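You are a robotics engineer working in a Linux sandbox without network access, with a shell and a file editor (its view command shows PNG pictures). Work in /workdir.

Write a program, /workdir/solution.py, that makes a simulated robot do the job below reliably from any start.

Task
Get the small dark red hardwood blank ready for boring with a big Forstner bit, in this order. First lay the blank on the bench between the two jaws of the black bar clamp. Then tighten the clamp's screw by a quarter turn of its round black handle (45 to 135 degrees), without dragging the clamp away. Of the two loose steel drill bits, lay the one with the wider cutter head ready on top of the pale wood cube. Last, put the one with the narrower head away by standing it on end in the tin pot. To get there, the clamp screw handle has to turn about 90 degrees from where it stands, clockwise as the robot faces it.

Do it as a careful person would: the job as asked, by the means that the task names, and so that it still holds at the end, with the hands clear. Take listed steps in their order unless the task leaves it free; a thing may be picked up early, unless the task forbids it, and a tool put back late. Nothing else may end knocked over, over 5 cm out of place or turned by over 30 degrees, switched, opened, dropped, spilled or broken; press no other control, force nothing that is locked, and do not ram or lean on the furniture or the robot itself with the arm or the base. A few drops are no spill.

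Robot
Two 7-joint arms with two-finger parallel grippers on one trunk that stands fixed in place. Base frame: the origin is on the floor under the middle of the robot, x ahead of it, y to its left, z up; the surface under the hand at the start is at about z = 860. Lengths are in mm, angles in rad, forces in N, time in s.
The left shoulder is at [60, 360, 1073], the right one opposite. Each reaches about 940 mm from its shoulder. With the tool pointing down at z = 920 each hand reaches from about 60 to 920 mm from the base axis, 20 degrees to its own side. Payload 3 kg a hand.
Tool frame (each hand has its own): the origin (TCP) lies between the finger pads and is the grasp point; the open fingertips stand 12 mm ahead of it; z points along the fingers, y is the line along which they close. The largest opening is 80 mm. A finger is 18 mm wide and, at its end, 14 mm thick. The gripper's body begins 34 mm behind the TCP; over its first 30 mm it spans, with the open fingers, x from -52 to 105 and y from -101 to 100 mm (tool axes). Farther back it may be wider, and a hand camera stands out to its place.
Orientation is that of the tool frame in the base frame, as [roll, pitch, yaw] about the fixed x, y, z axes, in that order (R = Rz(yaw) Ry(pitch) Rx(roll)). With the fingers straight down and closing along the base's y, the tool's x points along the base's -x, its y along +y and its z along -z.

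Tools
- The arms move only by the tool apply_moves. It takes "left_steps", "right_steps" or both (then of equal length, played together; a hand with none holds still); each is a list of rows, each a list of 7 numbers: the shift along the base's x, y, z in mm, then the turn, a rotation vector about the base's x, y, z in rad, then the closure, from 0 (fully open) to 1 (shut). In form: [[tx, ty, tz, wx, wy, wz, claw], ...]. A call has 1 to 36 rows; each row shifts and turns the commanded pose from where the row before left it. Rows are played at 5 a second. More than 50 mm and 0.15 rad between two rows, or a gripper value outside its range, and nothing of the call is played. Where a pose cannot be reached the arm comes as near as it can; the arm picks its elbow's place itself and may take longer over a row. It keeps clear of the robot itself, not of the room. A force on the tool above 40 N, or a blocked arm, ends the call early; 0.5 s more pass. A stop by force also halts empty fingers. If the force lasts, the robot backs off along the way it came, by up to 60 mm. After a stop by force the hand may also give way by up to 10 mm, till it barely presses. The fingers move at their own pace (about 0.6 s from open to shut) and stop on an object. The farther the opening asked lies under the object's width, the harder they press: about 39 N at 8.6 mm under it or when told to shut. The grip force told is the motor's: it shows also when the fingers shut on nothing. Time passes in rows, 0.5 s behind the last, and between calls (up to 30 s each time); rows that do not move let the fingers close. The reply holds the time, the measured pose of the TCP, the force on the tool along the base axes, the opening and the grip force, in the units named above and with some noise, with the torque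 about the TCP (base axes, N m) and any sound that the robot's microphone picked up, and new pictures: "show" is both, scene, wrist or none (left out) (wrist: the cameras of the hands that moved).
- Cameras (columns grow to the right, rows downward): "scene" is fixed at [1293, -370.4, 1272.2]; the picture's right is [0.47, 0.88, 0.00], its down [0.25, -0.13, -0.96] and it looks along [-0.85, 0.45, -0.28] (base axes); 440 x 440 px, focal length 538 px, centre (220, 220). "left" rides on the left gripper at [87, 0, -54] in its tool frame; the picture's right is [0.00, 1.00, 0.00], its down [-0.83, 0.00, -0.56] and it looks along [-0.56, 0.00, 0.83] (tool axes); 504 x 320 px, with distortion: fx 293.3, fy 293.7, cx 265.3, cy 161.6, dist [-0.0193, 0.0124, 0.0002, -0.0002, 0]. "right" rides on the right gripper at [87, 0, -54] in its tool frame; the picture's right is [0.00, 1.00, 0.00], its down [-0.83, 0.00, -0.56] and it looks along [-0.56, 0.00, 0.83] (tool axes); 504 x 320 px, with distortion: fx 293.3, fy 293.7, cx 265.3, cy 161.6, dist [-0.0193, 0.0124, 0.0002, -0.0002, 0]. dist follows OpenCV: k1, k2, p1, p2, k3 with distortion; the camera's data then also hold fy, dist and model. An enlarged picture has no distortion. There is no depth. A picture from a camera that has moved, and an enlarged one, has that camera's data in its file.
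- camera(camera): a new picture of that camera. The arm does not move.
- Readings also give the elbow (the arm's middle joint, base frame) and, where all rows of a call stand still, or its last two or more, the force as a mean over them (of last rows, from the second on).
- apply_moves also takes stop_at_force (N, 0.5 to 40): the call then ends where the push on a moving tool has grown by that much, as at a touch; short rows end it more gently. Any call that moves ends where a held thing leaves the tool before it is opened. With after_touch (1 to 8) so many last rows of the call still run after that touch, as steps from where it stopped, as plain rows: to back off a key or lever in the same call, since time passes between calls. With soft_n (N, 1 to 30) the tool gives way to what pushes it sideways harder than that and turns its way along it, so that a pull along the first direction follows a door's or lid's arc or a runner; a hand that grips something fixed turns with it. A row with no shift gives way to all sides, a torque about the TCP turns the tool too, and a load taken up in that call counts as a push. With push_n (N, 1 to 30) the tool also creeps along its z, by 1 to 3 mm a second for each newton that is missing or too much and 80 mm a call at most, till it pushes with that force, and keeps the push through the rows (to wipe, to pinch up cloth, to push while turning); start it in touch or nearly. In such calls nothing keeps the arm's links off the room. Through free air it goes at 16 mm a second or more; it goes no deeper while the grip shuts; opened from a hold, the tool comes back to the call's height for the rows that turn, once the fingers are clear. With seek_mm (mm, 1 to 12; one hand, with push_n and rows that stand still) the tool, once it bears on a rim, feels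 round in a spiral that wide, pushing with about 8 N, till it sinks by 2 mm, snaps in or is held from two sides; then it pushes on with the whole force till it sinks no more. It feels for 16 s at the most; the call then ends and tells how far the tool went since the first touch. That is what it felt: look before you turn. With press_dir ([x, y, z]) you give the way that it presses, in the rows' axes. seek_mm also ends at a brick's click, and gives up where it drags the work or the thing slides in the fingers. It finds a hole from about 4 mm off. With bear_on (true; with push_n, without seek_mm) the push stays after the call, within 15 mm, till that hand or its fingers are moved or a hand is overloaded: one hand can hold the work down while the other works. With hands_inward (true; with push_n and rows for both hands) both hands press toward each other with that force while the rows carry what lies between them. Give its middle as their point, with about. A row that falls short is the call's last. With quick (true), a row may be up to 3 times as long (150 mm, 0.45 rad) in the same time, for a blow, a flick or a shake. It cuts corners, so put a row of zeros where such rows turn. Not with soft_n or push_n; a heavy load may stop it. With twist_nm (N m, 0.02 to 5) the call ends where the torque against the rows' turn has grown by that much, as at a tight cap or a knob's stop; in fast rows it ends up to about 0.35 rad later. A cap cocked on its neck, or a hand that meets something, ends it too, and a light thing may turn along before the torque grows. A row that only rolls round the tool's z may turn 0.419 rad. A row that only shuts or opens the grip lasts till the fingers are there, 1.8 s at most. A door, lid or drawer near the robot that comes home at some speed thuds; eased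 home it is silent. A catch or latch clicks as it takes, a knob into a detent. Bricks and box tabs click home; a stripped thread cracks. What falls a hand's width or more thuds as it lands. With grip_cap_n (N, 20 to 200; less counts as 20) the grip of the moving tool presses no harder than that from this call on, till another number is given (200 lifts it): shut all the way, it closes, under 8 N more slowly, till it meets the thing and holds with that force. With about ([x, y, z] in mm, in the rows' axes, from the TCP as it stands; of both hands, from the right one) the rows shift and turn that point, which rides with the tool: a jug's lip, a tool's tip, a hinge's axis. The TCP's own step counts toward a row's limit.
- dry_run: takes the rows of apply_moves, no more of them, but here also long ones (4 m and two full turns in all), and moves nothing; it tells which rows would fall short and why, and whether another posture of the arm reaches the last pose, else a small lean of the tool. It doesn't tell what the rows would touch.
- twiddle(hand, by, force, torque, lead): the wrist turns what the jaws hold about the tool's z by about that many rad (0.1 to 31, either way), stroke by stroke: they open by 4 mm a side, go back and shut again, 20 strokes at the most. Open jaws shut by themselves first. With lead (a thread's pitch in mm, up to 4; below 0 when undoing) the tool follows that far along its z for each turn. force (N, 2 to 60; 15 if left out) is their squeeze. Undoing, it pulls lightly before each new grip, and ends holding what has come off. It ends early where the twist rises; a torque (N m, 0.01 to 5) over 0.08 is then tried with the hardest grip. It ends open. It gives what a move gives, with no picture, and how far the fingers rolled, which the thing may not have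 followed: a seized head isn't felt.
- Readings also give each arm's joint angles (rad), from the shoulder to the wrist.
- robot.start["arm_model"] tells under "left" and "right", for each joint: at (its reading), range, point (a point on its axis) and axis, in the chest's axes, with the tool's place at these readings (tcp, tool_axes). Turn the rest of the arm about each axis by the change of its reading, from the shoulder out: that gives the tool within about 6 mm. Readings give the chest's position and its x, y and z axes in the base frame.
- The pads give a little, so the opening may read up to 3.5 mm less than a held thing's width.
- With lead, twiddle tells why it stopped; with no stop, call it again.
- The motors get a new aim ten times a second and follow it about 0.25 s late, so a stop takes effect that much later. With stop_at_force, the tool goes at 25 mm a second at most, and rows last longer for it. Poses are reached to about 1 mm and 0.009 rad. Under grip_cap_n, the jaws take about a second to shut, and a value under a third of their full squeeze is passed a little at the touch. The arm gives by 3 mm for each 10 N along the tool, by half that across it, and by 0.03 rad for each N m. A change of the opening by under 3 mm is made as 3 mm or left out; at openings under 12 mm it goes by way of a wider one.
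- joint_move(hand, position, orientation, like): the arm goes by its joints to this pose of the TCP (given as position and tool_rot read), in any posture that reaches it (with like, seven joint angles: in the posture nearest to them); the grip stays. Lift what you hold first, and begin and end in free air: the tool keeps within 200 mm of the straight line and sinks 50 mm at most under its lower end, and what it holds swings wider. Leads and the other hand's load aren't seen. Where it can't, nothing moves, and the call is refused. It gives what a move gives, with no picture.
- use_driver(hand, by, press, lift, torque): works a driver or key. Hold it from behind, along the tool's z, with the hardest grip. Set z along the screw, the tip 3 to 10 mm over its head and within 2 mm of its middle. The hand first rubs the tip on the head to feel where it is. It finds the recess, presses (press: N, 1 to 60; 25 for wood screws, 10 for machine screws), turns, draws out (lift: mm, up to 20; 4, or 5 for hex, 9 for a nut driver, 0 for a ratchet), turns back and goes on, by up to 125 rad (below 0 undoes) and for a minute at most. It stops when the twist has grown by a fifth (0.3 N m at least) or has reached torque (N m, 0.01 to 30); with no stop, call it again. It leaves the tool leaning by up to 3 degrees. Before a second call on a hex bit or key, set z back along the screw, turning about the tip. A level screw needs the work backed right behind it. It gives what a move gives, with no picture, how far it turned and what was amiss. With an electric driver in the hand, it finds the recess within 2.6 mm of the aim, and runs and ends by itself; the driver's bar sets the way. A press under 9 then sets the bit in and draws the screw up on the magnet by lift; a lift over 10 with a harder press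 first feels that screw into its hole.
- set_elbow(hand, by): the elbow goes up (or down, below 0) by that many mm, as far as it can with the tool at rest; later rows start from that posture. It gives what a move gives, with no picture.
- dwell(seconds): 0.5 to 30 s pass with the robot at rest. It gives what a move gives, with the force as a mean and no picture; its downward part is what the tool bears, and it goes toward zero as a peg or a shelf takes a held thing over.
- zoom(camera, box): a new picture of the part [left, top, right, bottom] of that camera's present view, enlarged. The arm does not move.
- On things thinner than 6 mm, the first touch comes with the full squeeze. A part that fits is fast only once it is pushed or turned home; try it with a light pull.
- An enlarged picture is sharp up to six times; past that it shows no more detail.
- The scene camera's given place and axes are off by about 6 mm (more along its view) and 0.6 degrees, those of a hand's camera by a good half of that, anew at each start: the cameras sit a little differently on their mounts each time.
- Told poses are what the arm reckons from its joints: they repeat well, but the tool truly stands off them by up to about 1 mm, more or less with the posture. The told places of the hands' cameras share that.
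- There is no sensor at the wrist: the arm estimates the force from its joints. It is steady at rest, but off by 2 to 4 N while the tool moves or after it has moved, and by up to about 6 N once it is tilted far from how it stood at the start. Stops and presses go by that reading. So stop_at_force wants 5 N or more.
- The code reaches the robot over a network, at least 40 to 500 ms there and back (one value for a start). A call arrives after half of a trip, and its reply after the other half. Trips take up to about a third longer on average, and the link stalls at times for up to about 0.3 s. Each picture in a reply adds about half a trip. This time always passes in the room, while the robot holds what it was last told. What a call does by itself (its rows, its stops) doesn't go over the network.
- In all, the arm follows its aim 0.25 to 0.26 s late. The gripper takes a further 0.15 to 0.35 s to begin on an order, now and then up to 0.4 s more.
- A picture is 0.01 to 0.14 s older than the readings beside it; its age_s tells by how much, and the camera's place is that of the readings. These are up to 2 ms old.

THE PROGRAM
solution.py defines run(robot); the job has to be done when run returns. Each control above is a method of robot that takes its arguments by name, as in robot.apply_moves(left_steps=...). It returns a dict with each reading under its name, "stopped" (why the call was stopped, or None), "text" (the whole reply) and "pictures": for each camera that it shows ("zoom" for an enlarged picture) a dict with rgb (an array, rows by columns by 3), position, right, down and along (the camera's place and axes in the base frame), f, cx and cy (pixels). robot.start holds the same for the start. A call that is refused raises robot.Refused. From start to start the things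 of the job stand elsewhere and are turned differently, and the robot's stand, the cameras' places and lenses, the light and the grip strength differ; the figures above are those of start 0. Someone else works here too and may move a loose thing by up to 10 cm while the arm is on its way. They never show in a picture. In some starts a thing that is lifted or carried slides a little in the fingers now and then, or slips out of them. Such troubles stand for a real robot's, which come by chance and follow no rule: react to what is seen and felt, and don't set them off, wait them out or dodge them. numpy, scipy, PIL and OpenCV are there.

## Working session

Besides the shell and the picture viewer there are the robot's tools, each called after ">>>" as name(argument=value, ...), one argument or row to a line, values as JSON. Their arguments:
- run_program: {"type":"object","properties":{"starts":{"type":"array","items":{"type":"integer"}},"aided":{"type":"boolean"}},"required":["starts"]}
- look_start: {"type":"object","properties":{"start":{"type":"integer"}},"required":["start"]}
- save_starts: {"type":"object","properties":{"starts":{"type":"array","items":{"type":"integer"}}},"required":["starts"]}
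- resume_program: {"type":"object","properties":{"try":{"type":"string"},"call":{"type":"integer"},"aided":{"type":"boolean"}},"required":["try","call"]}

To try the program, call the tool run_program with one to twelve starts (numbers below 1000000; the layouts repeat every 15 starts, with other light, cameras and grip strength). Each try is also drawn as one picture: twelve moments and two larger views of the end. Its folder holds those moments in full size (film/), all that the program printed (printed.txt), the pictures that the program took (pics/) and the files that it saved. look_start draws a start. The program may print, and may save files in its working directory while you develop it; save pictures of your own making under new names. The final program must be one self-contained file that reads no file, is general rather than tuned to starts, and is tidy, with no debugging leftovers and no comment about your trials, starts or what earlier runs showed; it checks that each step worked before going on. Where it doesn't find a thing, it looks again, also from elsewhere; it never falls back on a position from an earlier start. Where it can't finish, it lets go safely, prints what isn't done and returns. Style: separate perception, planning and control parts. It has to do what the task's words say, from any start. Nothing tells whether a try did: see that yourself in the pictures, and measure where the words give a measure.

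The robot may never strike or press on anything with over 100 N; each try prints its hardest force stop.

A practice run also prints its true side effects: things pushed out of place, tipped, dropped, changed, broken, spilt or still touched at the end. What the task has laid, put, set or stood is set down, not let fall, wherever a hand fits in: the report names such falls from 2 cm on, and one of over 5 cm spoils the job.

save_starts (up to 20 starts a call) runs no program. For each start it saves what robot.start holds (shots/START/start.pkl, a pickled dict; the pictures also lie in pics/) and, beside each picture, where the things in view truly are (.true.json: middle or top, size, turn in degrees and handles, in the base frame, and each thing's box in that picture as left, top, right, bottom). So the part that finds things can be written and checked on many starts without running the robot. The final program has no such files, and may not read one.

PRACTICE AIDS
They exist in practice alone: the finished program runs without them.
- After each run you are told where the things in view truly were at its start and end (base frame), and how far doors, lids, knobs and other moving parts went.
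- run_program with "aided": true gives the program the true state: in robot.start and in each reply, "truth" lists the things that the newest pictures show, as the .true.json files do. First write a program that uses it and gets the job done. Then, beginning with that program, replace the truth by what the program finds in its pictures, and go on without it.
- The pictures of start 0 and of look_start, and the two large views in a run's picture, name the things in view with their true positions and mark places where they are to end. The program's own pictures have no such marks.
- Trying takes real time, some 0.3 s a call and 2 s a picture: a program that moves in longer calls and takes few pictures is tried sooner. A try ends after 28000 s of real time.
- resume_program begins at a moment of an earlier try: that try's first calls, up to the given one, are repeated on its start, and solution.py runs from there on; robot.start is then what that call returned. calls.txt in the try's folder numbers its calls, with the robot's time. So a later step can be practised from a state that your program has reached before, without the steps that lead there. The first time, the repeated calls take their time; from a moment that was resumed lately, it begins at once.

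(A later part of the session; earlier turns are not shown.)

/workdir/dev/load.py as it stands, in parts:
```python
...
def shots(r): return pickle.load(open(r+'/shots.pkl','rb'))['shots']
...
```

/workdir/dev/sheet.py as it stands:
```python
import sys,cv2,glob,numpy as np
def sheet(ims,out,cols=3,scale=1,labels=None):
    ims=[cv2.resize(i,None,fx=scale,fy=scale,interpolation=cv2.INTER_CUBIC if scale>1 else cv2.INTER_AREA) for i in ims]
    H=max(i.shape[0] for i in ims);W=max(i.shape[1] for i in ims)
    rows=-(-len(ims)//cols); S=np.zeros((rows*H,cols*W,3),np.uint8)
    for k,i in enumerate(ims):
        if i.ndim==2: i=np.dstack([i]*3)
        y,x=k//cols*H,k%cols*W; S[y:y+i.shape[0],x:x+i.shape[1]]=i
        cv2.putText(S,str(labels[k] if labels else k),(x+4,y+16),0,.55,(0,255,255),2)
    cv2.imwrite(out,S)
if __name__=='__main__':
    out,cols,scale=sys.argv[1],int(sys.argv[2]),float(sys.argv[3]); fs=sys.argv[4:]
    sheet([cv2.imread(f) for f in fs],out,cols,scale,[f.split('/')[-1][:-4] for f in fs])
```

```bash
cd /workdir; cat src/c_planning.py
```

```text
# ======================================================================================
# Planning
# ======================================================================================

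HANDS = ("left", "right")
SIDE = {"left": 1, "right": -1}
SHOULDER = {hand: np.array([60.0, 360.0 * SIDE[hand], 1073.0]) for hand in HANDS}
ARM_LENGTH = 719.0              # from the shoulder to the wrist, stretched
ROLL_MIDDLE, ROLL_RANGE = -0.785, 2.86      # of the last joint
CRUISE = POT_HEIGHT + 14        # above this nothing loose stands on the bench
CLUTTER = 17.0                  # the height of pens and such, which only the fingers go below
LEAST_GAP, TIP_GAP = 3.0, 2.0   # kept from the things, and by the fingertips from the bench
LET_GO = 9.0                    # how much wider than a thing the fingers open to release it
STROKE = 11.5 * DEG             # the hand rolls by this much to either side on the handle

Grasp = namedtuple("Grasp", "pose width opening cost")      # pose: in the thing's frame
Plan = namedtuple("Plan", "cost hand grasp place")


def surface_points(solids, spacing=10.0):
    """Points all over the faces of six-sided solids."""
    clouds = []
    for solid in solids:
        corners = solid.reshape(2, 2, 2, 3)
        lengths = [norm(np.diff(corners, axis=axis), axis=-1).max() for axis in range(3)]
        ramps = [np.linspace(0, 1, int(np.ceil(length / spacing)) + 1) for length in lengths]
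        cloud = np.einsum("ai,bj,ck,ijkd->abcd", *[np.column_stack([1 - t, t]) for t in ramps], corners)
        on_face = np.ones(cloud.shape[:3], bool)
        on_face[1:-1, 1:-1, 1:-1] = False
        clouds.append(cloud[on_face])
    return np.vstack(clouds)


BODY_POINTS = surface_points(HAND_BODY, 12.0)
FACES = {kind: [np.unique(ConvexHull(solid).equations.round(4), axis=0) for solid in shape]
         for kind, shape in SHAPES.items()}
HEIGHT = {kind: np.vstack(shape)[:, 2].max() for kind, shape in SHAPES.items()}


@lru_cache(maxsize=None)
def finger_points(opening):
    return surface_points(finger_shape(opening), 5.0)


def lowest(pose, points):
    return (points @ pose[2, :3]).min() + pose[2, 3]


def wrist_of(hand, pose):
    """Roughly where the arm's wrist is with the tool at this pose."""
    flange = pose[:3, 3] - 207 * pose[:3, 2]
    inward = SHOULDER[hand] - flange
    inward -= pose[:3, 2] * (inward @ pose[:3, 2])
    return flange + 88 * inward / norm(inward)


def swing_and_yaw(hand, pose):
    """Split the tool's turn into its lean and a yaw, counted the way the last joint goes."""
    axis = np.cross(-UP, pose[:3, 2])
    swing = axis * np.arccos(np.clip(-pose[2, 2], -1, 1)) / max(norm(axis), 1e-9)
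    yaw = yaw_of(turn(-swing) @ pose[:3, :3] @ FINGERS_DOWN[:3, :3])
    outward = pose[:3, 3] - SHOULDER[hand]
    middle = np.arctan2(outward[1], outward[0]) + SIDE[hand] * ROLL_MIDDLE
    roll = wrapped(yaw - middle)
    return swing, middle + roll, roll


def strain(hand, pose):
    """A cost for being near the arm's limits; infinite where the pose is out of reach."""
    spare_reach = ARM_LENGTH - norm(wrist_of(hand, pose) - SHOULDER[hand])
    spare_roll = ROLL_RANGE - abs(swing_and_yaw(hand, pose)[2])
    if spare_reach < -4 or spare_roll < 0:
        return np.inf
    return max(0, 40 - spare_reach) / 20 + 4 * max(0, 0.5 - spare_roll) - spare_reach / 2000


def crowding(gap):
    return np.inf if gap < LEAST_GAP else max(0, 16 - gap) / 3


class Layout:
    """What is known of the bench: its height, the things' poses and the fixed machinery."""

    def __init__(self, bench):
        self.bench = bench
        self.things = {}
        self.machinery = np.zeros((0, 2))

    def gap(self, points, skip=()):
        """How far these points stay from all things that are not skipped."""
        least = 40.0
        for kind, pose in self.things.items():
            near = points[points[:, 2] < pose[2, 3] + HEIGHT[kind] + 40]
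            if kind not in skip and len(near):
                local = place_points(inv(pose), near)
                least = min(least, *[(local @ f[:, :3].T + f[:, 3]).max(axis=1).min() for f in FACES[kind]])
        for spot in self.machinery:
            least = min(least, norm(points[:, :2] - spot, axis=1).min() - MACHINE_MARGIN)
        return least

    def hand_gap(self, tool, opening, skip=(), between=None):
        """The room around the hand at this pose; `between` is the thing in its fingers."""
        fingers = place_points(tool, finger_points(opening))
        body = place_points(tool, BODY_POINTS)
        if fingers[:, 2].min() < self.bench + TIP_GAP - 0.01 or body[:, 2].min() < self.bench + CLUTTER:
            return 0.0
        return min(self.gap(body, skip), self.gap(fingers, (*skip, between)))

    def hover(self, tool, load=()):
        """This pose, raised until the hand and the points it carries clear everything loose."""
        points = np.vstack([BODY_POINTS, finger_points(FULL_OPENING / 2), *load])
        return shifted(tool, UP * max(0, self.bench + CRUISE - lowest(tool, points)))

    def route(self, hand, start, end, load=()):
        """Poses that lead up from `start`, across above the things, and to `end`."""
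        first, last = self.hover(start, load), self.hover(end, load)
        (swing0, yaw0, _), (swing1, yaw1, _) = swing_and_yaw(hand, first), swing_and_yaw(hand, last)
        count = 1 + int((abs(yaw1 - yaw0) + norm(swing1 - swing0)) / 0.4)
        across = [self.hover(pose_of(first[:3, 3] + t * (last - first)[:3, 3],
                                     turn(swing0 + t * (swing1 - swing0))
                                     @ tool_frame(yaw=yaw0 + t * (yaw1 - yaw0))[:3, :3]), load)
                  for t in np.arange(1, count) / count]
        return [first, *across, last, end]

    def wrist_gap(self, hand, tool, skip=()):
        ball = 62 * np.vstack([np.eye(3), -np.eye(3), box(-1, 1, -1, 1, -1, 1) / 3 ** 0.5])
        return self.gap(wrist_of(hand, tool) + ball, skip)


def aimed(tool, point, distance, aside=0.0):
    """The tool turned as given and put where its camera has `point` ahead at `distance`."""
    seen = place_points(tool @ CAMERA_IN_TOOL, (aside, 0, distance))
    return shifted(tool, point - seen)


def load_of(kind, hold):
    """The corners of a held thing in the tool's frame; `hold` is its pose there."""
    return [place_points(hold, solid) for solid in SHAPES[kind]]


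def blank_grasps():
    """Across the blank's width, or else end to end."""
    length, width, _ = BLANK_SIZE
    ways = [(yaw, along, width, opening, abs(along) / 10 + (44 - opening) / 12)
            for yaw in (0, np.pi) for along in (0, -12, 12) for opening in (44, 34)]
    ways += [(yaw, 0, length, 74, 3.0) for yaw in (np.pi / 2, -np.pi / 2)]
    for (yaw, along, size, opening, cost), pitch in itertools.product(ways, (0, 15, -12, 30)):
        tool = tool_frame((along, 0, 0), yaw, pitch * DEG)
        tool = shifted(tool, UP * (3.5 - lowest(tool, finger_points(opening))))
        yield Grasp(tool, size, opening, cost + abs(pitch) / 20)


def bit_grasps(kind):
    """On the shank, best near the head where the weight is, or else on the head."""
    bit = BITS[kind]
    level = frame(pitch=-np.arcsin(-resting(kind, 0, 0, 0, 0)[2, 0]))
    spots = [(bit.back + along, 2 * SHANK_RADIUS, 30, (along - 18) / 12) for along in (18, 28, 38)]
    spots.append(((bit.front + bit.back) / 2, 2 * bit.radius, 2 * bit.radius + 18, 2.0))
    for (along, width, opening, cost), yaw, pitch, roll, depth in itertools.product(
            spots, (0, np.pi), (0, 15, 30), (0, 12, -12, 24, -24), (3.5, 6, 8.5)):
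        tool = level @ tool_frame((0, 0, 0), yaw, pitch * DEG, roll * DEG)
        yield Grasp(shifted(tool, (along, 0, 0) - depth * tool[:3, 2]), width, opening,
                    cost + pitch / 20 + abs(roll) / 15 + depth / 4)


def upending_grasps():
    """On the narrow bit's head, leaning so far back that the hand can stand the bit up."""
    bit = BITS[NARROW_BIT]
    head = np.array([(bit.front + bit.back) / 2, 0, 0])
    for pitch, roll in itertools.product((34, 28, 40, 22), (0, 5, -5)):
        tool = tool_frame((0, 0, 0), np.pi, pitch * DEG, roll * DEG)
        for depth in np.arange(6, 10, 0.25):
            held_at = (0.5, 0, depth)
            grasp = shifted(tool, head - tool[:3, :3] @ held_at)
            if lowest(resting(NARROW_BIT, 0, 0, 0, 0) @ grasp, finger_points(36)) >= TIP_GAP:
                yield Grasp(grasp, 2 * bit.radius, 36, abs(pitch - 34) / 3 + abs(roll) / 4)
                break


def clamp_places(layout, hold):
    """Tool poses, with their costs, that lay the held blank between the jaws."""
    for quarter, aside in itertools.product(range(4), (0, -8)):
        yield (layout.things[CLAMP] @ frame((0, aside, 0), quarter * np.pi / 2) @ inv(hold),
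               2.0 * (quarter % 2) + abs(aside) / 8)


def cube_places(layout, hold):
    """Tool poses that lay the held wide bit along a diagonal of the cube's top."""
    for quarter in range(4):
        yaw = (quarter + 0.5) * np.pi / 2
        bit = resting(WIDE_BIT, 4 * np.cos(yaw), 4 * np.sin(yaw), yaw, CUBE_HEIGHT)
        yield layout.things[CUBE] @ bit @ inv(hold), 0.0


def pot_places(layout, hold):
    """Tool poses with the held narrow bit upright and the fingertips in the pot's mouth."""
    for yaw in np.arange(0, 2 * np.pi, 7.5 * DEG):
        tool = frame(yaw=yaw, pitch=np.pi / 2) @ inv(hold)
        lean = np.arccos(-tool[2, 2])
        over_rim = 9 * np.sin(lean) - 11.5 * np.cos(lean) + 2
        yield pose_of(layout.things[POT][:3, 3] + UP * (POT_HEIGHT + over_rim), tool[:3, :3]), 0.0


def place_options(layout, hand, places, width, skip):
    """The workable ones of these (tool pose, cost) pairs, best first."""
    options = []
    for place, cost in places:
        cost += strain(hand, place) + strain(hand, layout.hover(place)) / 2
        if np.isfinite(cost):
            gap = min(layout.hand_gap(place, width + LET_GO, skip), layout.wrist_gap(hand, place, skip))
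            options.append((cost + crowding(gap), place))
    return sorted((option for option in options if np.isfinite(option[0])), key=lambda option: option[0])


def transfer_plans(layout, kind, grasps, places, skip=()):
    """Ways to pick a thing up and to put it at one of `places(layout, hold)`, best first."""
    picks = []
    for grasp in grasps:
        tool = layout.things[kind] @ grasp.pose
        cost = grasp.cost + crowding(layout.hand_gap(tool, grasp.opening, between=kind))
        if np.isfinite(cost):
            picks += [(cost + strain(hand, tool) + crowding(layout.wrist_gap(hand, tool)), hand, grasp)
                      for hand in HANDS]
    plans = []
    for hand in HANDS:
        own = sorted((pick for pick in picks if pick[1] == hand and np.isfinite(pick[0])), key=lambda pick: pick[0])
        for cost, _, grasp in own[:10]:
            options = place_options(layout, hand, places(layout, inv(grasp.pose)), grasp.width, (kind, *skip))
            plans += [Plan(cost + extra, hand, grasp, place) for extra, place in options[:9:4]]
    return sorted(plans, key=lambda plan: plan.cost)


def handle_pose(clamp, yaw, pitch, roll):
    """The tool astride the clamp's handle, rolled about the screw's axis."""
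    tool = clamp @ frame((HANDLE_GRIP_X, 0, SCREW_HEIGHT), roll=roll) @ tool_frame(yaw=yaw, pitch=pitch)
    return shifted(tool, -8 * tool[:3, 2])


def handle_plans(layout):
    """(hand, yaw, pitch) for working the handle, best first."""
    plans = []
    for hand, yaw, pitch in itertools.product(HANDS, (0, np.pi), (0, 12 * DEG)):
        ends = [handle_pose(layout.things[CLAMP], yaw, pitch, roll) for roll in (-STROKE, STROKE)]
        cost = yaw / 3 + 5 * pitch + sum(
            strain(hand, tool) + crowding(layout.hand_gap(tool, 36, between=CLAMP)) for tool in ends)
        plans.append((cost, hand, yaw, pitch))
    return [plan[1:] for plan in sorted(plans) if np.isfinite(plan[0])]


def park_pose(hand):
    return tool_frame((340, 390 * SIDE[hand], 1200))


def lookouts(hand, bench):
    """Tool poses from which a hand's camera sees the work area, each turned differently."""
    y, side = {"left": 110, "right": -40}[hand], SIDE[hand]
    return [aimed(tool_frame(yaw=0, pitch=15 * DEG), np.array([560, y, bench]), 440),
            aimed(tool_frame(yaw=-side * np.pi / 2, pitch=12 * DEG), np.array([650, y - 40 * side, bench]), 330),
            aimed(tool_frame(yaw=np.pi - side * 0.2, pitch=34 * DEG), np.array([810, y, bench]), 430)]
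```

```bash
cd /workdir; cat dev/collect.py; cat dev/armtest.py; cat dev/load.py
```

```text
MACHINE_MARGIN=60
import pickle
NAMES={BLANK:'red hardwood blank',CLAMP:'clamp jaws',CUBE:'marked block top',POT:'tin pot',WIDE_BIT:'35 mm Forstner bit',NARROW_BIT:'20 mm Forstner bit'}
class C:
    def __init__(s,robot):
        s.r=robot; s.st=robot.start; s.open={'left':80,'right':80}; s.L=Layout(860.); s.shots=[]; s.log=[]; s.held=None; s.T={}; s.bityaw={WIDE_BIT:-30*DEG,NARROW_BIT:-12.3*DEG}
        s.truth(robot.start)
    def truth(s,r):
        for t in r.get('truth',[]): s.T[t['name']]=t
        for k,n in NAMES.items():
            if n in s.T and k!=s.held:
                t=s.T[n]; c=t.get('centre',t.get('top')); y=t['yaw']*DEG
                if k==CLAMP: y+=np.pi
                if k in BITS: y=s.bityaw[k]
                P=resting(k,c[0],c[1],y,925.5 if k==WIDE_BIT and c[2]>920 else 860.)
                if k==CLAMP: P=P@frame((0,-2,0))
                s.L.things[k]=P
    def pose(s,h): return pose_of(s.st[h+'_position'],Rotation.from_euler('xyz',s.st[h+'_tool_rot']).as_matrix())
    def rows(s,h,poses,step=40,tn=.13,claw=None):
        rows=[]; cur=s.pose(h); claw=1-s.open[h]/80
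        for P in poses:
            d,w=step_between(cur,P)
            if norm(d)<.3 and norm(w)<.002: continue
            n=int(max(1,np.ceil(norm(d)/step),np.ceil(norm(w)/tn)))
            rows+=[[*map(float,d/n),*map(float,w/n),claw]]*n; cur=P
        return rows
    def follow(s,h,poses,step=40,**k):
        rows=s.rows(h,poses,step)
        for i in range(0,len(rows),36):
            s.st=s.r.apply_moves(**{h+'_steps':rows[i:i+36]},**k); s.log.append((h,len(s.shots),rows[i:i+36],dict(s.st)))
            if s.st['stopped']: print('STOP',round(s.st['time']),s.st['stopped'][25:75],np.round(step_between(poses[-1],s.pose(h))[0],1),s.st[h+'_width']); return s.st['stopped']
        d,w=step_between(poses[-1],s.pose(h))
        if norm(d)>3 or norm(w)>.03: print('OFF',h,d.round(1),w.round(2))
    def travel(s,h,P,load=()): return s.follow(h,s.L.route(h,s.pose(h),P,load))
    def grip(s,h,w):
        s.open[h]=w; s.st=s.r.apply_moves(**{h+'_steps':[[0,0,0,0,0,0,1-w/80]]*2}); return s.st[h+'_width']
    def use(s,h):
        o='left' if h=='right' else 'right'
        if norm(step_between(s.pose(o),park_pose(o))[0])>20: s.travel(o,park_pose(o))
    def ok(s,h,poses):
        rows=s.rows(h,poses,1000,3); t=s.r.dry_run(**{h+'_steps':rows})['text']
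        if 'every row' not in t: print('  dry',t[:260])
        return 'every row' in t
    def shot(s,h,tag,point=None,half=80):
        if point is None: r=s.r.camera(camera=h)
        else:
            c=place_points(inv(s.pose(h)@CAMERA_IN_TOOL),point); p=s.r.start['pictures'][h]
            u,v,w=p['cx']+p['f']*c[0]/c[2],p['cy']+p['f']*c[1]/c[2],min(half*p['f']/c[2],159)
            u=np.clip(u,w*1.575,504-w*1.575); v=np.clip(v,w,320-w)
            r=s.r.zoom(camera=h,box=[float(x) for x in (u-w*1.575,v-w,u+w*1.575,v+w)])
        s.truth(r)
        s.shots.append(dict(tag=tag,hand=h,pic=list(r['pictures'].values())[0],truth=dict(s.T),seen=[t['name'] for t in r['truth']],tool=s.pose(h),q=s.st[h+'_joint angles'],width=s.st[h+'_width'],held=s.held,hold=getattr(s,'hold',None),things=dict(s.L.things)))
    def transfer(s,kind,grasps,places,target,skip=()):
        for k in range(3):
            was=s.L.things[kind].copy()
            for p in transfer_plans(s.L,kind,grasps(),places,skip)[:10]:
                h=p.hand; s.use(h); pick=s.L.things[kind]@p.grasp.pose; hold=inv(p.grasp.pose); load=load_of(kind,hold)
                if s.ok(h,s.L.route(h,s.pose(h),pick)+s.L.route(h,pick,p.place,load)): break
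            else: print('NO PLAN',kind); return
            print(kind,h,'cost %.1f'%p.cost,'gaps %.0f %.0f'%(s.L.hand_gap(pick,p.grasp.opening,between=kind),s.L.hand_gap(p.place,p.grasp.width+9,(kind,*skip))),p.grasp.pose[:3,3].round(),p.grasp.pose[:3,2].round(2),p.grasp.width)
            s.open[h]=p.grasp.opening; s.travel(h,s.L.hover(pick)); s.shot(h,'pick '+kind)
            if norm(s.L.things[kind][:2,3]-was[:2,3])<8: break
            print('MOVED',kind,was[:2,3],s.T[NAMES[kind]])
        s.shot(h,'pickz '+kind,s.L.things[kind][:3,3],55)
        s.follow(h,[pick],10,stop_at_force=10); print('  width',s.grip(h,0)); s.held=kind; s.hold=hold
        tp=s.L.things[target].copy(); top=tp[:3,3]+UP*{CLAMP:0,CUBE:CUBE_HEIGHT,POT:POT_HEIGHT}[target]
        if target==POT:
            yaw=np.arctan2(p.place[1,2],p.place[0,2])
            for pitch in (-5,-15,-25,-35):
                look=s.L.hover(aimed(tool_frame(yaw=yaw,pitch=pitch*DEG),top,220,65),load)
                if strain(h,look)<1: break
        else: look=s.L.hover(aimed(p.place,top,230 if target==CLAMP else 200),load)
        s.travel(h,look,load); s.shot(h,'place '+target)
        if target!=CLAMP: s.shot(h,'placez '+target,top,65)
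        t=s.T[NAMES[kind]]; print('  in hand',place_points(inv(s.pose(h)@hold),t['centre']).round(1),t['tilt'],s.st[h+'_width'])
        place=p.place
        if norm(s.L.things[target][:2,3]-tp[:2,3])>3:
            print('MOVED',target,tp[:2,3],s.T[NAMES[target]]); place=place_options(s.L,h,places(s.L,hold),p.grasp.width,(kind,*skip))[0][1]
        s.travel(h,s.L.hover(place,load),load)
        if target==POT:
            s.follow(h,[shifted(place,UP*60)],10,stop_at_force=8); s.shot(h,'half pot')
            s.follow(h,[place],5,stop_at_force=8)
        else:
            s.follow(h,[shifted(place,-UP*8)],5,stop_at_force=8)
        s.grip(h,p.grasp.width+LET_GO); s.held=None
        if kind in BITS: s.bityaw[kind]=yaw_of(place@hold)
        s.follow(h,[shifted(s.pose(h),UP*30)],10)
        s.open[h]=80
        if target==POT:
            o=top-SHOULDER[h]; look=s.L.hover(aimed(tool_frame(yaw=np.arctan2(o[1],o[0])+np.pi+SIDE[h]*.3,pitch=40*DEG),top,200))
        s.travel(h,look); s.shot(h,'check '+kind); s.shot(h,'checkz '+kind,top,60)
        t=s.T[NAMES[kind]]; print('  end',t['centre'],t['tilt'],'target',top.round())
    def handle(s):
        h,yaw,pitch=handle_plans(s.L)[0]; s.use(h); print('handle',h,yaw,pitch); s.open[h]=36
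        K=s.L.things[CLAMP].copy(); P=lambda r: handle_pose(K,yaw,pitch,r)
        for k in range(5):
            c=place_points(s.L.things[CLAMP],(-147,0,14))
            s.travel(h,s.L.hover(aimed(P(0),c,215)))
            if k==0: s.shot(h,'handle'); K=s.L.things[CLAMP].copy()
            s.shot(h,'studs',c,50); print('  now',s.T['clamp screw handle']['now'],s.T['clamp jaws']['top'],s.T['clamp jaws']['yaw'])
            if k==4: break
            s.travel(h,s.L.hover(P(-STROKE))); s.follow(h,[P(-STROKE)],10,stop_at_force=10); s.grip(h,0)
            s.follow(h,[P(r) for r in np.linspace(-STROKE,STROKE,6)[1:]]); s.grip(h,36)
def run(robot):
    c=C(robot)
    try:
        for h in ('right','left'):
            c.use(h)
            for i,P in enumerate(lookouts(h,860)):
                c.travel(h,P); c.shot(h,'survey%d'%i)
        c.transfer(BLANK,blank_grasps,clamp_places,CLAMP)
        c.handle()
        c.transfer(WIDE_BIT,lambda:bit_grasps(WIDE_BIT),cube_places,CUBE)
        c.transfer(NARROW_BIT,upending_grasps,pot_places,POT,(POT,))
    finally:
        pickle.dump(dict(shots=c.shots,log=c.log,start={k:v for k,v in robot.start.items() if k!='pictures'}),open('shots.pkl','wb'))
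import pickle,sys,time
exec(open('src/a_geometry.py').read())
class Arm:
    def __init__(self, model, chest):
        self.at = np.array(model["at"]); self.limits = np.array(model["range"])
        self.axes = np.array(model["axis"]) @ chest[:3, :3].T
        self.axes /= norm(self.axes,axis=1)[:,None]
        self.points = place_points(chest, model["point"])
        self.tool = chest @ pose_of(model["tcp"], Rotation.from_matrix(np.transpose(model["tool_axes"])).as_matrix())
    def links(self, joints):
        out=[]; M=np.eye(4)
        for R,p in zip(Rotation.from_rotvec(self.axes*(joints-self.at)[:,None]).as_matrix(), self.points):
            M=M@pose_of(p-R@p,R); out.append(M)
        return np.array(out)
    def step(self,q,goal,damp=.02,scale=1000.):
        L=self.links(q); T=L[-1]@self.tool
        ax=np.einsum('nij,nj->ni',L[:,:3,:3],self.axes); pt=np.einsum('nij,nj->ni',L[:,:3,:3],self.points)+L[:,:3,3]
        J=np.hstack([np.cross(ax,T[:3,3]-pt)/scale,ax]).T
        d,w=step_between(T,goal); e=np.r_[d/scale,w]
        return q+J.T@np.linalg.solve(J@J.T+damp**2*np.eye(6),e),norm(d)
d=pickle.load(open(sys.argv[1]+'/shots.pkl','rb')); S=d['start']
chest=pose_of(S['chest position'],np.transpose(S['chest axes']))
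for h in ('left','right'):
    A=Arm(S['arm_model'][h],chest); st=S
    for hh,n,rows,nx in d['log']:
        if hh!=h: continue
        q=np.array(st[h+'_joint angles']); P=pose_of(st[h+'_position'],Rotation.from_euler('xyz',st[h+'_tool_rot']).as_matrix())
        fk=norm((A.links(q)[-1]@A.tool)[:3,3]-P[:3,3])
        q0=q.copy()
        if not nx['stopped']:
            for r in rows:
                for k in range(2):
                    P=pose_of(P[:3,3]+np.array(r[:3])/2,turn(np.array(r[3:6])/2)@P[:3,:3])
                    q,e=A.step(q,P)
            q,e=A.step(q,P);q,e=A.step(q,P)
            if np.abs(q-q0).max()>.5: print(h,d['shots'][min(n,len(d['shots'])-1)]['tag'][:12].ljust(12),'fk %.1f'%fk,np.round(q-nx[h+'_joint angles'],2),round(e,1))
        st=nx
import pickle,sys,glob,time
sys.path.insert(0,'/workdir/dev')
from sheet import sheet
exec(open('/workdir/src/a_geometry.py').read()+open('/workdir/src/b_perception.py').read())
NAMES={BLANK:'red hardwood blank',CLAMP:'clamp jaws',CUBE:'marked block top',POT:'tin pot',WIDE_BIT:'35 mm Forstner bit',NARROW_BIT:'20 mm Forstner bit'}
def view_of(s,mount=np.eye(4)):
    sol=list(finger_shape(s['width']))
    if s['held']: sol+=[place_points(s['hold'],x) for x in SHAPES[s['held']]]
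    return View(s['pic'],mount,[place_points(s['tool'],x) for x in sol])
def shots(r): return pickle.load(open(r+'/shots.pkl','rb'))['shots']
RUNS=sorted(glob.glob('/workdir/runs/008_*')+glob.glob('/workdir/runs/010_*'))
np.set_printoptions(suppress=True,linewidth=170)
import os
def mounts(r,S):
    f=r+'/mounts.pkl'
    if not os.path.exists(f): pickle.dump({h:fitted_mount([view_of(s) for s in S if s['hand']==h and s['tag'].startswith('survey')]) for h in ('left','right')},open(f,'wb'))
    return pickle.load(open(f,'rb'))
def err(kind,P,T):
    d=place_points(inv(T),P[:3,3])[:2]; per=LOOKS[kind].period
    return np.r_[d, wrapped(yaw_of(P)-yaw_of(T),per)/DEG if per else 0]
```

```bash
cd /workdir; cat dev/armtest2.py; cat dev/t4.py; cat dev/t2.py; cat dev/plantest.py; ls runs; python3 -c "
import pickle
S=pickle.load(open('shots/0/start.pkl','rb'))
import json
print(S.keys()); print(S['arm_model']['left'])
for t in S.get('truth',[]): print(t)
"; ls shots/0 shots/0/pics
```

```text
import pickle,sys
src=open('dev/armtest.py').read(); exec(src[:src.index('d=pickle')])
PRESS=[box(0,330,-102,102,0,35),box(0,205,-131,131,115,162),box(85,400,-60,60,0,400),box(30,450,-130,90,360,700)]
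def dist(P,b):
    lo,hi=b.min(0),b.max(0); return norm(np.maximum(0,np.maximum(lo-P,P-hi)),axis=-1)
for run,press in (('008_start4',(690,380)),('010_start16',(690,430)),('010_start19',(690,380)),('010_start23',(690,380)),('010_start17',(690,480))):
    d=pickle.load(open('runs/'+run+'/shots.pkl','rb')); S=d['start']
    A=Arm(S['arm_model']['left'],pose_of(S['chest position'],np.transpose(S['chest axes'])))
    if 'log' in d: q=np.array([st for h,n,r,st in d['log'] if h=='left' and n==28][0]['left_joint angles'])
    else: q=np.array([2.67, -1.176, -2.107, 1.227, -2.346, 0.641, 1.599])
    L=A.links(q); F=inv(frame((*press,860),np.pi/2)); w=A.points[4]; fa=A.axes[4]*np.sign(A.axes[4]@(A.points[3]-w))
    print(run,q, place_points(L[-1]@A.tool,(0,0,0)).round())
    for side in (75,0,-75):
        print('  side',side,[int(min(dist(place_points(F@L[4],w+t*fa+side*A.axes[5]),b) for b in PRESS)) for t in range(0,400,50)])
    print('  wrist',place_points(L[4],w).round(),'axis',(L[4][:3,:3]@A.axes[5]).round(2),'fore',(L[4][:3,:3]@fa).round(2),'elbow',place_points(L[3],A.points[3]).round())
exec(open('dev/load.py').read())
rows={}
for r in RUNS:
    S=shots(r); M=mounts(r,S)
    for i,s in enumerate(S):
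        tag=s['tag']
        if 'z ' in tag or tag in('studs','half pot','check narrow bit'): continue
        v=view_of(s,M[s['hand']])
        for k,o in ((WIDE_BIT,NARROW_BIT),(NARROW_BIT,WIDE_BIT)):
            T=s['things'][k]; lev=BENCH+CUBE_HEIGHT*(T[2,3]>920)
            if s['held']==k or likeness([v],k,T,lev)[1]<.7: continue
            Q=refined([v],k,T@frame((2,-2,0),.02),lev); Q2=refined([v],o,Q,lev)
            a,b=likeness([v],k,Q,lev)[0],likeness([v],o,Q2,lev)[0]
            rows.setdefault((k,'survey' if tag.startswith('survey') else tag if tag.endswith(k) else 'other'),[]).append((*err(k,Q,T),a,head_breadth([v],k,Q,lev),head_breadth([v],o,Q2,lev),int(r.split('start')[1]),i))
for (k,tag),R in sorted(rows.items()):
    R=np.array(R)
    print(k.ljust(10),tag.ljust(16),len(R),'mean',R[:,:3].mean(0).round(1),'max',np.abs(R[:,:3]).max(0).round(1),'like',np.percentile(R[:,3],[0,10,50]).round(2),R[np.argmin(R[:,3]),6:].astype(int),'wings own',np.percentile(R[:,4],[0,50,100]).round(2),'as other',np.percentile(R[:,5],[0,50,100]).round(2),R[np.argmin(R[:,4]*(1 if k==WIDE_BIT else -1)),6:].astype(int))
exec(open('dev/load.py').read())
kinds=[k for k in NAMES if any(k.startswith(a) for a in sys.argv[1:])] if sys.argv[1:] else list(NAMES)
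rows={}
for r in RUNS:
    S=shots(r); M=mounts(r,S)
    for i,s in enumerate(S):
        tag=s['tag']
        if 'z ' in tag or tag in('studs','half pot'): continue
        v=None
        for k in kinds:
            if s['held']==k: continue
            if not (tag.endswith(k) or tag.startswith('survey') or (k,tag) in ((CLAMP,'handle'),(CLAMP,'check blank'),(CUBE,'check wide bit'),(POT,'check narrow bit'))): continue
            if (k,tag)==(NARROW_BIT,'check narrow bit'): continue
            v=v or view_of(s,M[s['hand']]); T=s['things'][k]; lev=BENCH+CUBE_HEIGHT*(T[2,3]>920)
            if likeness([v],k,T,lev)[1]<.5: continue
            f,Q=0,refined([v],k,T@frame((2,-2,0),.02),lev); l,sh=likeness([v],k,Q,lev)
            rows.setdefault((k,'survey' if tag.startswith('survey') else tag),[]).append((*err(k,Q,T),f,l,sh,int(r.split('start')[1]),i))
for (k,tag),R in sorted(rows.items()):
    R=np.array(R); w=R[np.argmin(R[:,4])]
    print(k.ljust(10),tag.ljust(16),len(R),'mean',R[:,:3].mean(0).round(1),'sd',R[:,:3].std(0).round(1),'max',np.abs(R[:,:3]).max(0).round(1),'like',np.percentile(R[:,4],[0,10,50]).round(2),'share %.2f'%R[:,5].min(),'worst',w[6:].astype(int))
import json,time,sys
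exec(open('src/a_geometry.py').read()+open('src/c_planning.py').read()+open('dev/collect.py').read())
for s in range(15):
    class R: start={'truth':sum([json.load(open(f'shots/{s}/pics/000_{c}.true.json'))['things'] for c in ['scene','left','right']],[])}
    c=C(R); L=c.L; out=[]
    for kind,g,pl,skip in [(BLANK,blank_grasps(),clamp_places,()),(WIDE_BIT,bit_grasps(WIDE_BIT),cube_places,()),(NARROW_BIT,upending_grasps(),pot_places,(POT,))]:
        t=time.time(); P=transfer_plans(L,kind,g,pl,skip); t=time.time()-t
        if not P: out.append(kind+' NONE'); continue
        p=P[0]; pick=L.things[kind]@p.grasp.pose
        out.append('%s c%.1f g%.0f/%.0f %s %s w%d %.1fs'%(p.hand[0],p.cost,L.hand_gap(pick,p.grasp.opening,between=kind),L.hand_gap(p.place,p.grasp.width+9,(kind,*skip)),p.grasp.pose[:3,3].round().astype(int),p.grasp.pose[:2,2].round(1),p.grasp.width,t))
        if kind==BLANK: out.append(str([(a[0],round(b),round(c_,1)) for a,b,c_ in handle_plans(L)[:1]]))
        L.things[kind]=p.place@inv(p.grasp.pose)
    print(s,' | '.join(out))
002_start1
003_start0
004_start0
005_start0
006_start0
006_start2
007_start0
008_start11
008_start4
008_start7
009_start4
010_start16
010_start17
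010_start19
010_start21
010_start23
011_start4
dict_keys(['stopped', 'text', 'time', 'left_position', 'left_tool_rot', 'left_ft_force', 'left_ft_torque', 'left_width', 'left_grip_force', 'left_joint angles', 'left_elbow', 'right_position', 'right_tool_rot', 'right_ft_force', 'right_ft_torque', 'right_width', 'right_grip_force', 'right_joint angles', 'right_elbow', 'chest position', 'chest axes', 'pictures', 'arm_model'])
{'at': [0.0637, -0.39026, 0.10873, 2.12058, 0.04154, 1.40953, 0.15813], 'range': [[-2.86234, 2.86234], [-1.72788, 1.72788], [-2.86234, 2.86234], [0.10472, 3.03687], [-2.86234, 2.86234], [-0.57596, 3.12414], [-3.64774, 2.07694]], 'point': [[60.0, 360.0, 0.0], [60.0, 360.0, 0.0], [-60.0, 367.7, 292.2], [15.2, 353.9, 323.4], [402.0, 288.9, 343.0], [402.0, 288.9, 343.0], [488.9, 275.1, 236.0]], 'axis': [[0.0, 0.0, -1.0], [0.0637, 0.998, 0.0], [0.3796, -0.0242, -0.9248], [0.1635, 0.9857, 0.0413], [-0.9747, 0.1549, 0.1608], [0.157, 0.9876, 0.0003], [0.0002, -0.0004, 1.0]], 'slides': [False, False, False, False, False, False, False], 'tcp': [488.9, 275.2, 136.0], 'tool_axes': [[-1.0, -0.0005, 0.0002], [-0.0005, 1.0, 0.0004], [-0.0002, 0.0004, -1.0]]}
shots/0:
pics
start.pkl

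shots/0/pics:
000_left.json
000_left.png
000_left.true.json
000_right.json
000_right.png
000_right.true.json
000_scene.json
000_scene.png
000_scene.true.json
```

View /workdir/start0/pics/000_scene.png

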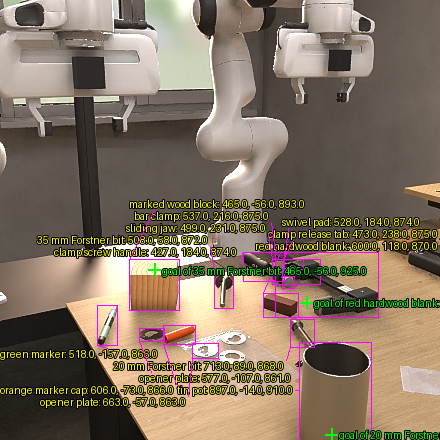

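```bash
cd /workdir; cat dev/sheet.py; cat dev/view.py; python3 - <<'E'
exec(open('dev/load.py').read())
S=shots('runs/010_start17')
ims=[S[i]['pic']['rgb'] for i in (0,1,2,3,4,5,6,8,9,11,12,17,19,21,23,25,27,28)]
print([ (i,s['tag']) for i,s in enumerate(S)])
import cv2
ims=[cv2.resize(i,(504,320)) for i in ims]
rows=[np.hstack(ims[i:i+3]) for i in range(0,18,3)]
cv2.imwrite('/tmp/a.png',np.vstack(rows[:3])[...,::-1]); cv2.imwrite('/tmp/b.png',np.vstack(rows[3:])[...,::-1])
for n,t in S[0]['truth'].items(): print(t)
E
```

```text
import sys,cv2,glob,numpy as np
def sheet(ims,out,cols=3,scale=1,labels=None):
    ims=[cv2.resize(i,None,fx=scale,fy=scale,interpolation=cv2.INTER_CUBIC if scale>1 else cv2.INTER_AREA) for i in ims]
    H=max(i.shape[0] for i in ims);W=max(i.shape[1] for i in ims)
    rows=-(-len(ims)//cols); S=np.zeros((rows*H,cols*W,3),np.uint8)
    for k,i in enumerate(ims):
        if i.ndim==2: i=np.dstack([i]*3)
        y,x=k//cols*H,k%cols*W; S[y:y+i.shape[0],x:x+i.shape[1]]=i
        cv2.putText(S,str(labels[k] if labels else k),(x+4,y+16),0,.55,(0,255,255),2)
    cv2.imwrite(out,S)
if __name__=='__main__':
    out,cols,scale=sys.argv[1],int(sys.argv[2]),float(sys.argv[3]); fs=sys.argv[4:]
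    sheet([cv2.imread(f) for f in fs],out,cols,scale,[f.split('/')[-1][:-4] for f in fs])
import sys,pickle,cv2,numpy as np
sys.path.insert(0,'dev')
from sheet import sheet
d=pickle.load(open(sys.argv[1]+'/shots.pkl','rb'))['shots']
pat=sys.argv[4:] 
sel=[s for s in d if not pat or any(s['tag'].startswith(p) for p in pat)]
print([(i,s['tag']) for i,s in enumerate(d)])
sheet([np.ascontiguousarray(s['pic']['rgb'][:,:,::-1]) for s in sel],'dev/s.png',int(sys.argv[2]),float(sys.argv[3]),[s['hand'][0]+' '+s['tag'] for s in sel])
[(0, 'survey0'), (1, 'survey1'), (2, 'survey2'), (3, 'survey0'), (4, 'survey1'), (5, 'survey2'), (6, 'pick blank'), (7, 'pickz blank'), (8, 'place clamp'), (9, 'check blank'), (10, 'checkz blank'), (11, 'handle'), (12, 'studs'), (13, 'studs'), (14, 'studs'), (15, 'studs'), (16, 'studs'), (17, 'pick wide bit'), (18, 'pickz wide bit'), (19, 'place cube'), (20, 'placez cube'), (21, 'check wide bit'), (22, 'checkz wide bit'), (23, 'pick narrow bit'), (24, 'pickz narrow bit'), (25, 'place pot'), (26, 'placez pot'), (27, 'half pot'), (28, 'check narrow bit'), (29, 'checkz narrow bit')]
{'name': 'red hardwood blank', 'centre': [636.0, 11.0, 870.0], 'size': [56.0, 22.0, 21.0], 'yaw': 83.0, 'tilt': 0, 'foot_top_z': [860.0, 881.0]}
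{'name': 'clamp jaws', 'top': [635.0, 186.0, 859.0], 'size': [100.0, 100.0], 'yaw': 180.0}
{'name': 'clamp screw handle', 'centre': [477.0, 184.0, 874.0], 'handles': [[465.0, 184.0, 874.0]], 'moves': 'turns', 'axis': [1.0, 0.0, 0.0], 'pivot': [565.0, 184.0, 874.0], 'now': 0.0, 'shut_open': [0.0, 2880.0]}
{'name': '35 mm Forstner bit', 'centre': [558.0, 58.0, 872.0], 'size': [35.0, 35.0, 91.0], 'yaw': -90.0, 'tilt': 99, 'foot_top_z': [844.0, 900.0]}
{'name': 'marked block top', 'top': [541.0, -63.0, 925.0], 'size': [77.0, 76.0], 'yaw': 85.0}
{'name': '20 mm Forstner bit', 'centre': [763.0, 89.0, 868.0], 'size': [20.0, 20.0, 91.0], 'yaw': -90.0, 'tilt': 94, 'foot_top_z': [853.0, 883.0]}
{'name': 'tin pot', 'centre': [748.0, 350.0, 910.0], 'size': [72.0, 72.0, 100.0], 'yaw': -7.0, 'tilt': 0, 'foot_top_z': [860.0, 960.0]}
{'name': 'drill press power switch', 'centre': [669.0, 546.0, 1338.0], 'handles': [[669.0, 540.0, 1336.0]], 'moves': 'turns', 'axis': [-1.0, 0.0, 0.0], 'pivot': [669.0, 551.0, 1339.0], 'now': -14.0, 'shut_open': [-14.0, 14.0]}
{'name': 'Forstner bit', 'centre': [690.0, 600.0, 1179.0], 'moves': 'turns', 'axis': [0.0, 0.0, -1.0], 'pivot': [690.0, 600.0, 1105.0], 'now': 0.0, 'shut_open': [0.0, 360.0]}
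{'name': 'marked wood block', 'centre': [541.0, -63.0, 893.0], 'size': [77.0, 76.0, 66.0], 'yaw': 85.0, 'tilt': 0, 'foot_top_z': [860.0, 925.0]}
{'name': 'orange marker cap', 'centre': [656.0, -73.0, 866.0], 'size': [16.0, 14.0, 52.0], 'yaw': -169.0, 'tilt': 90, 'foot_top_z': [857.0, 876.0]}
{'name': 'opener plate', 'centre': [703.0, -3.0, 863.0], 'size': [39.0, 37.0, 2.0], 'yaw': 110.0, 'tilt': 0, 'foot_top_z': [862.0, 864.0]}
{'name': 'green marker', 'centre': [568.0, -157.0, 866.0], 'size': [12.0, 12.0, 128.0], 'yaw': -118.0, 'tilt': 90, 'foot_top_z': [859.0, 873.0]}
{'name': 'clamp release tab', 'centre': [523.0, 237.0, 875.0], 'moves': 'turns', 'axis': [0.0, -0.03, 1.0], 'pivot': [525.0, 261.0, 876.0], 'now': -0.0, 'shut_open': [0.0, 7.0]}
{'name': 'swivel pad', 'centre': [578.0, 184.0, 874.0], 'moves': 'slides', 'axis': [1.0, 0.0, 0.0], 'now': 0.0, 'shut_open': [-1.0, 25.0]}
```

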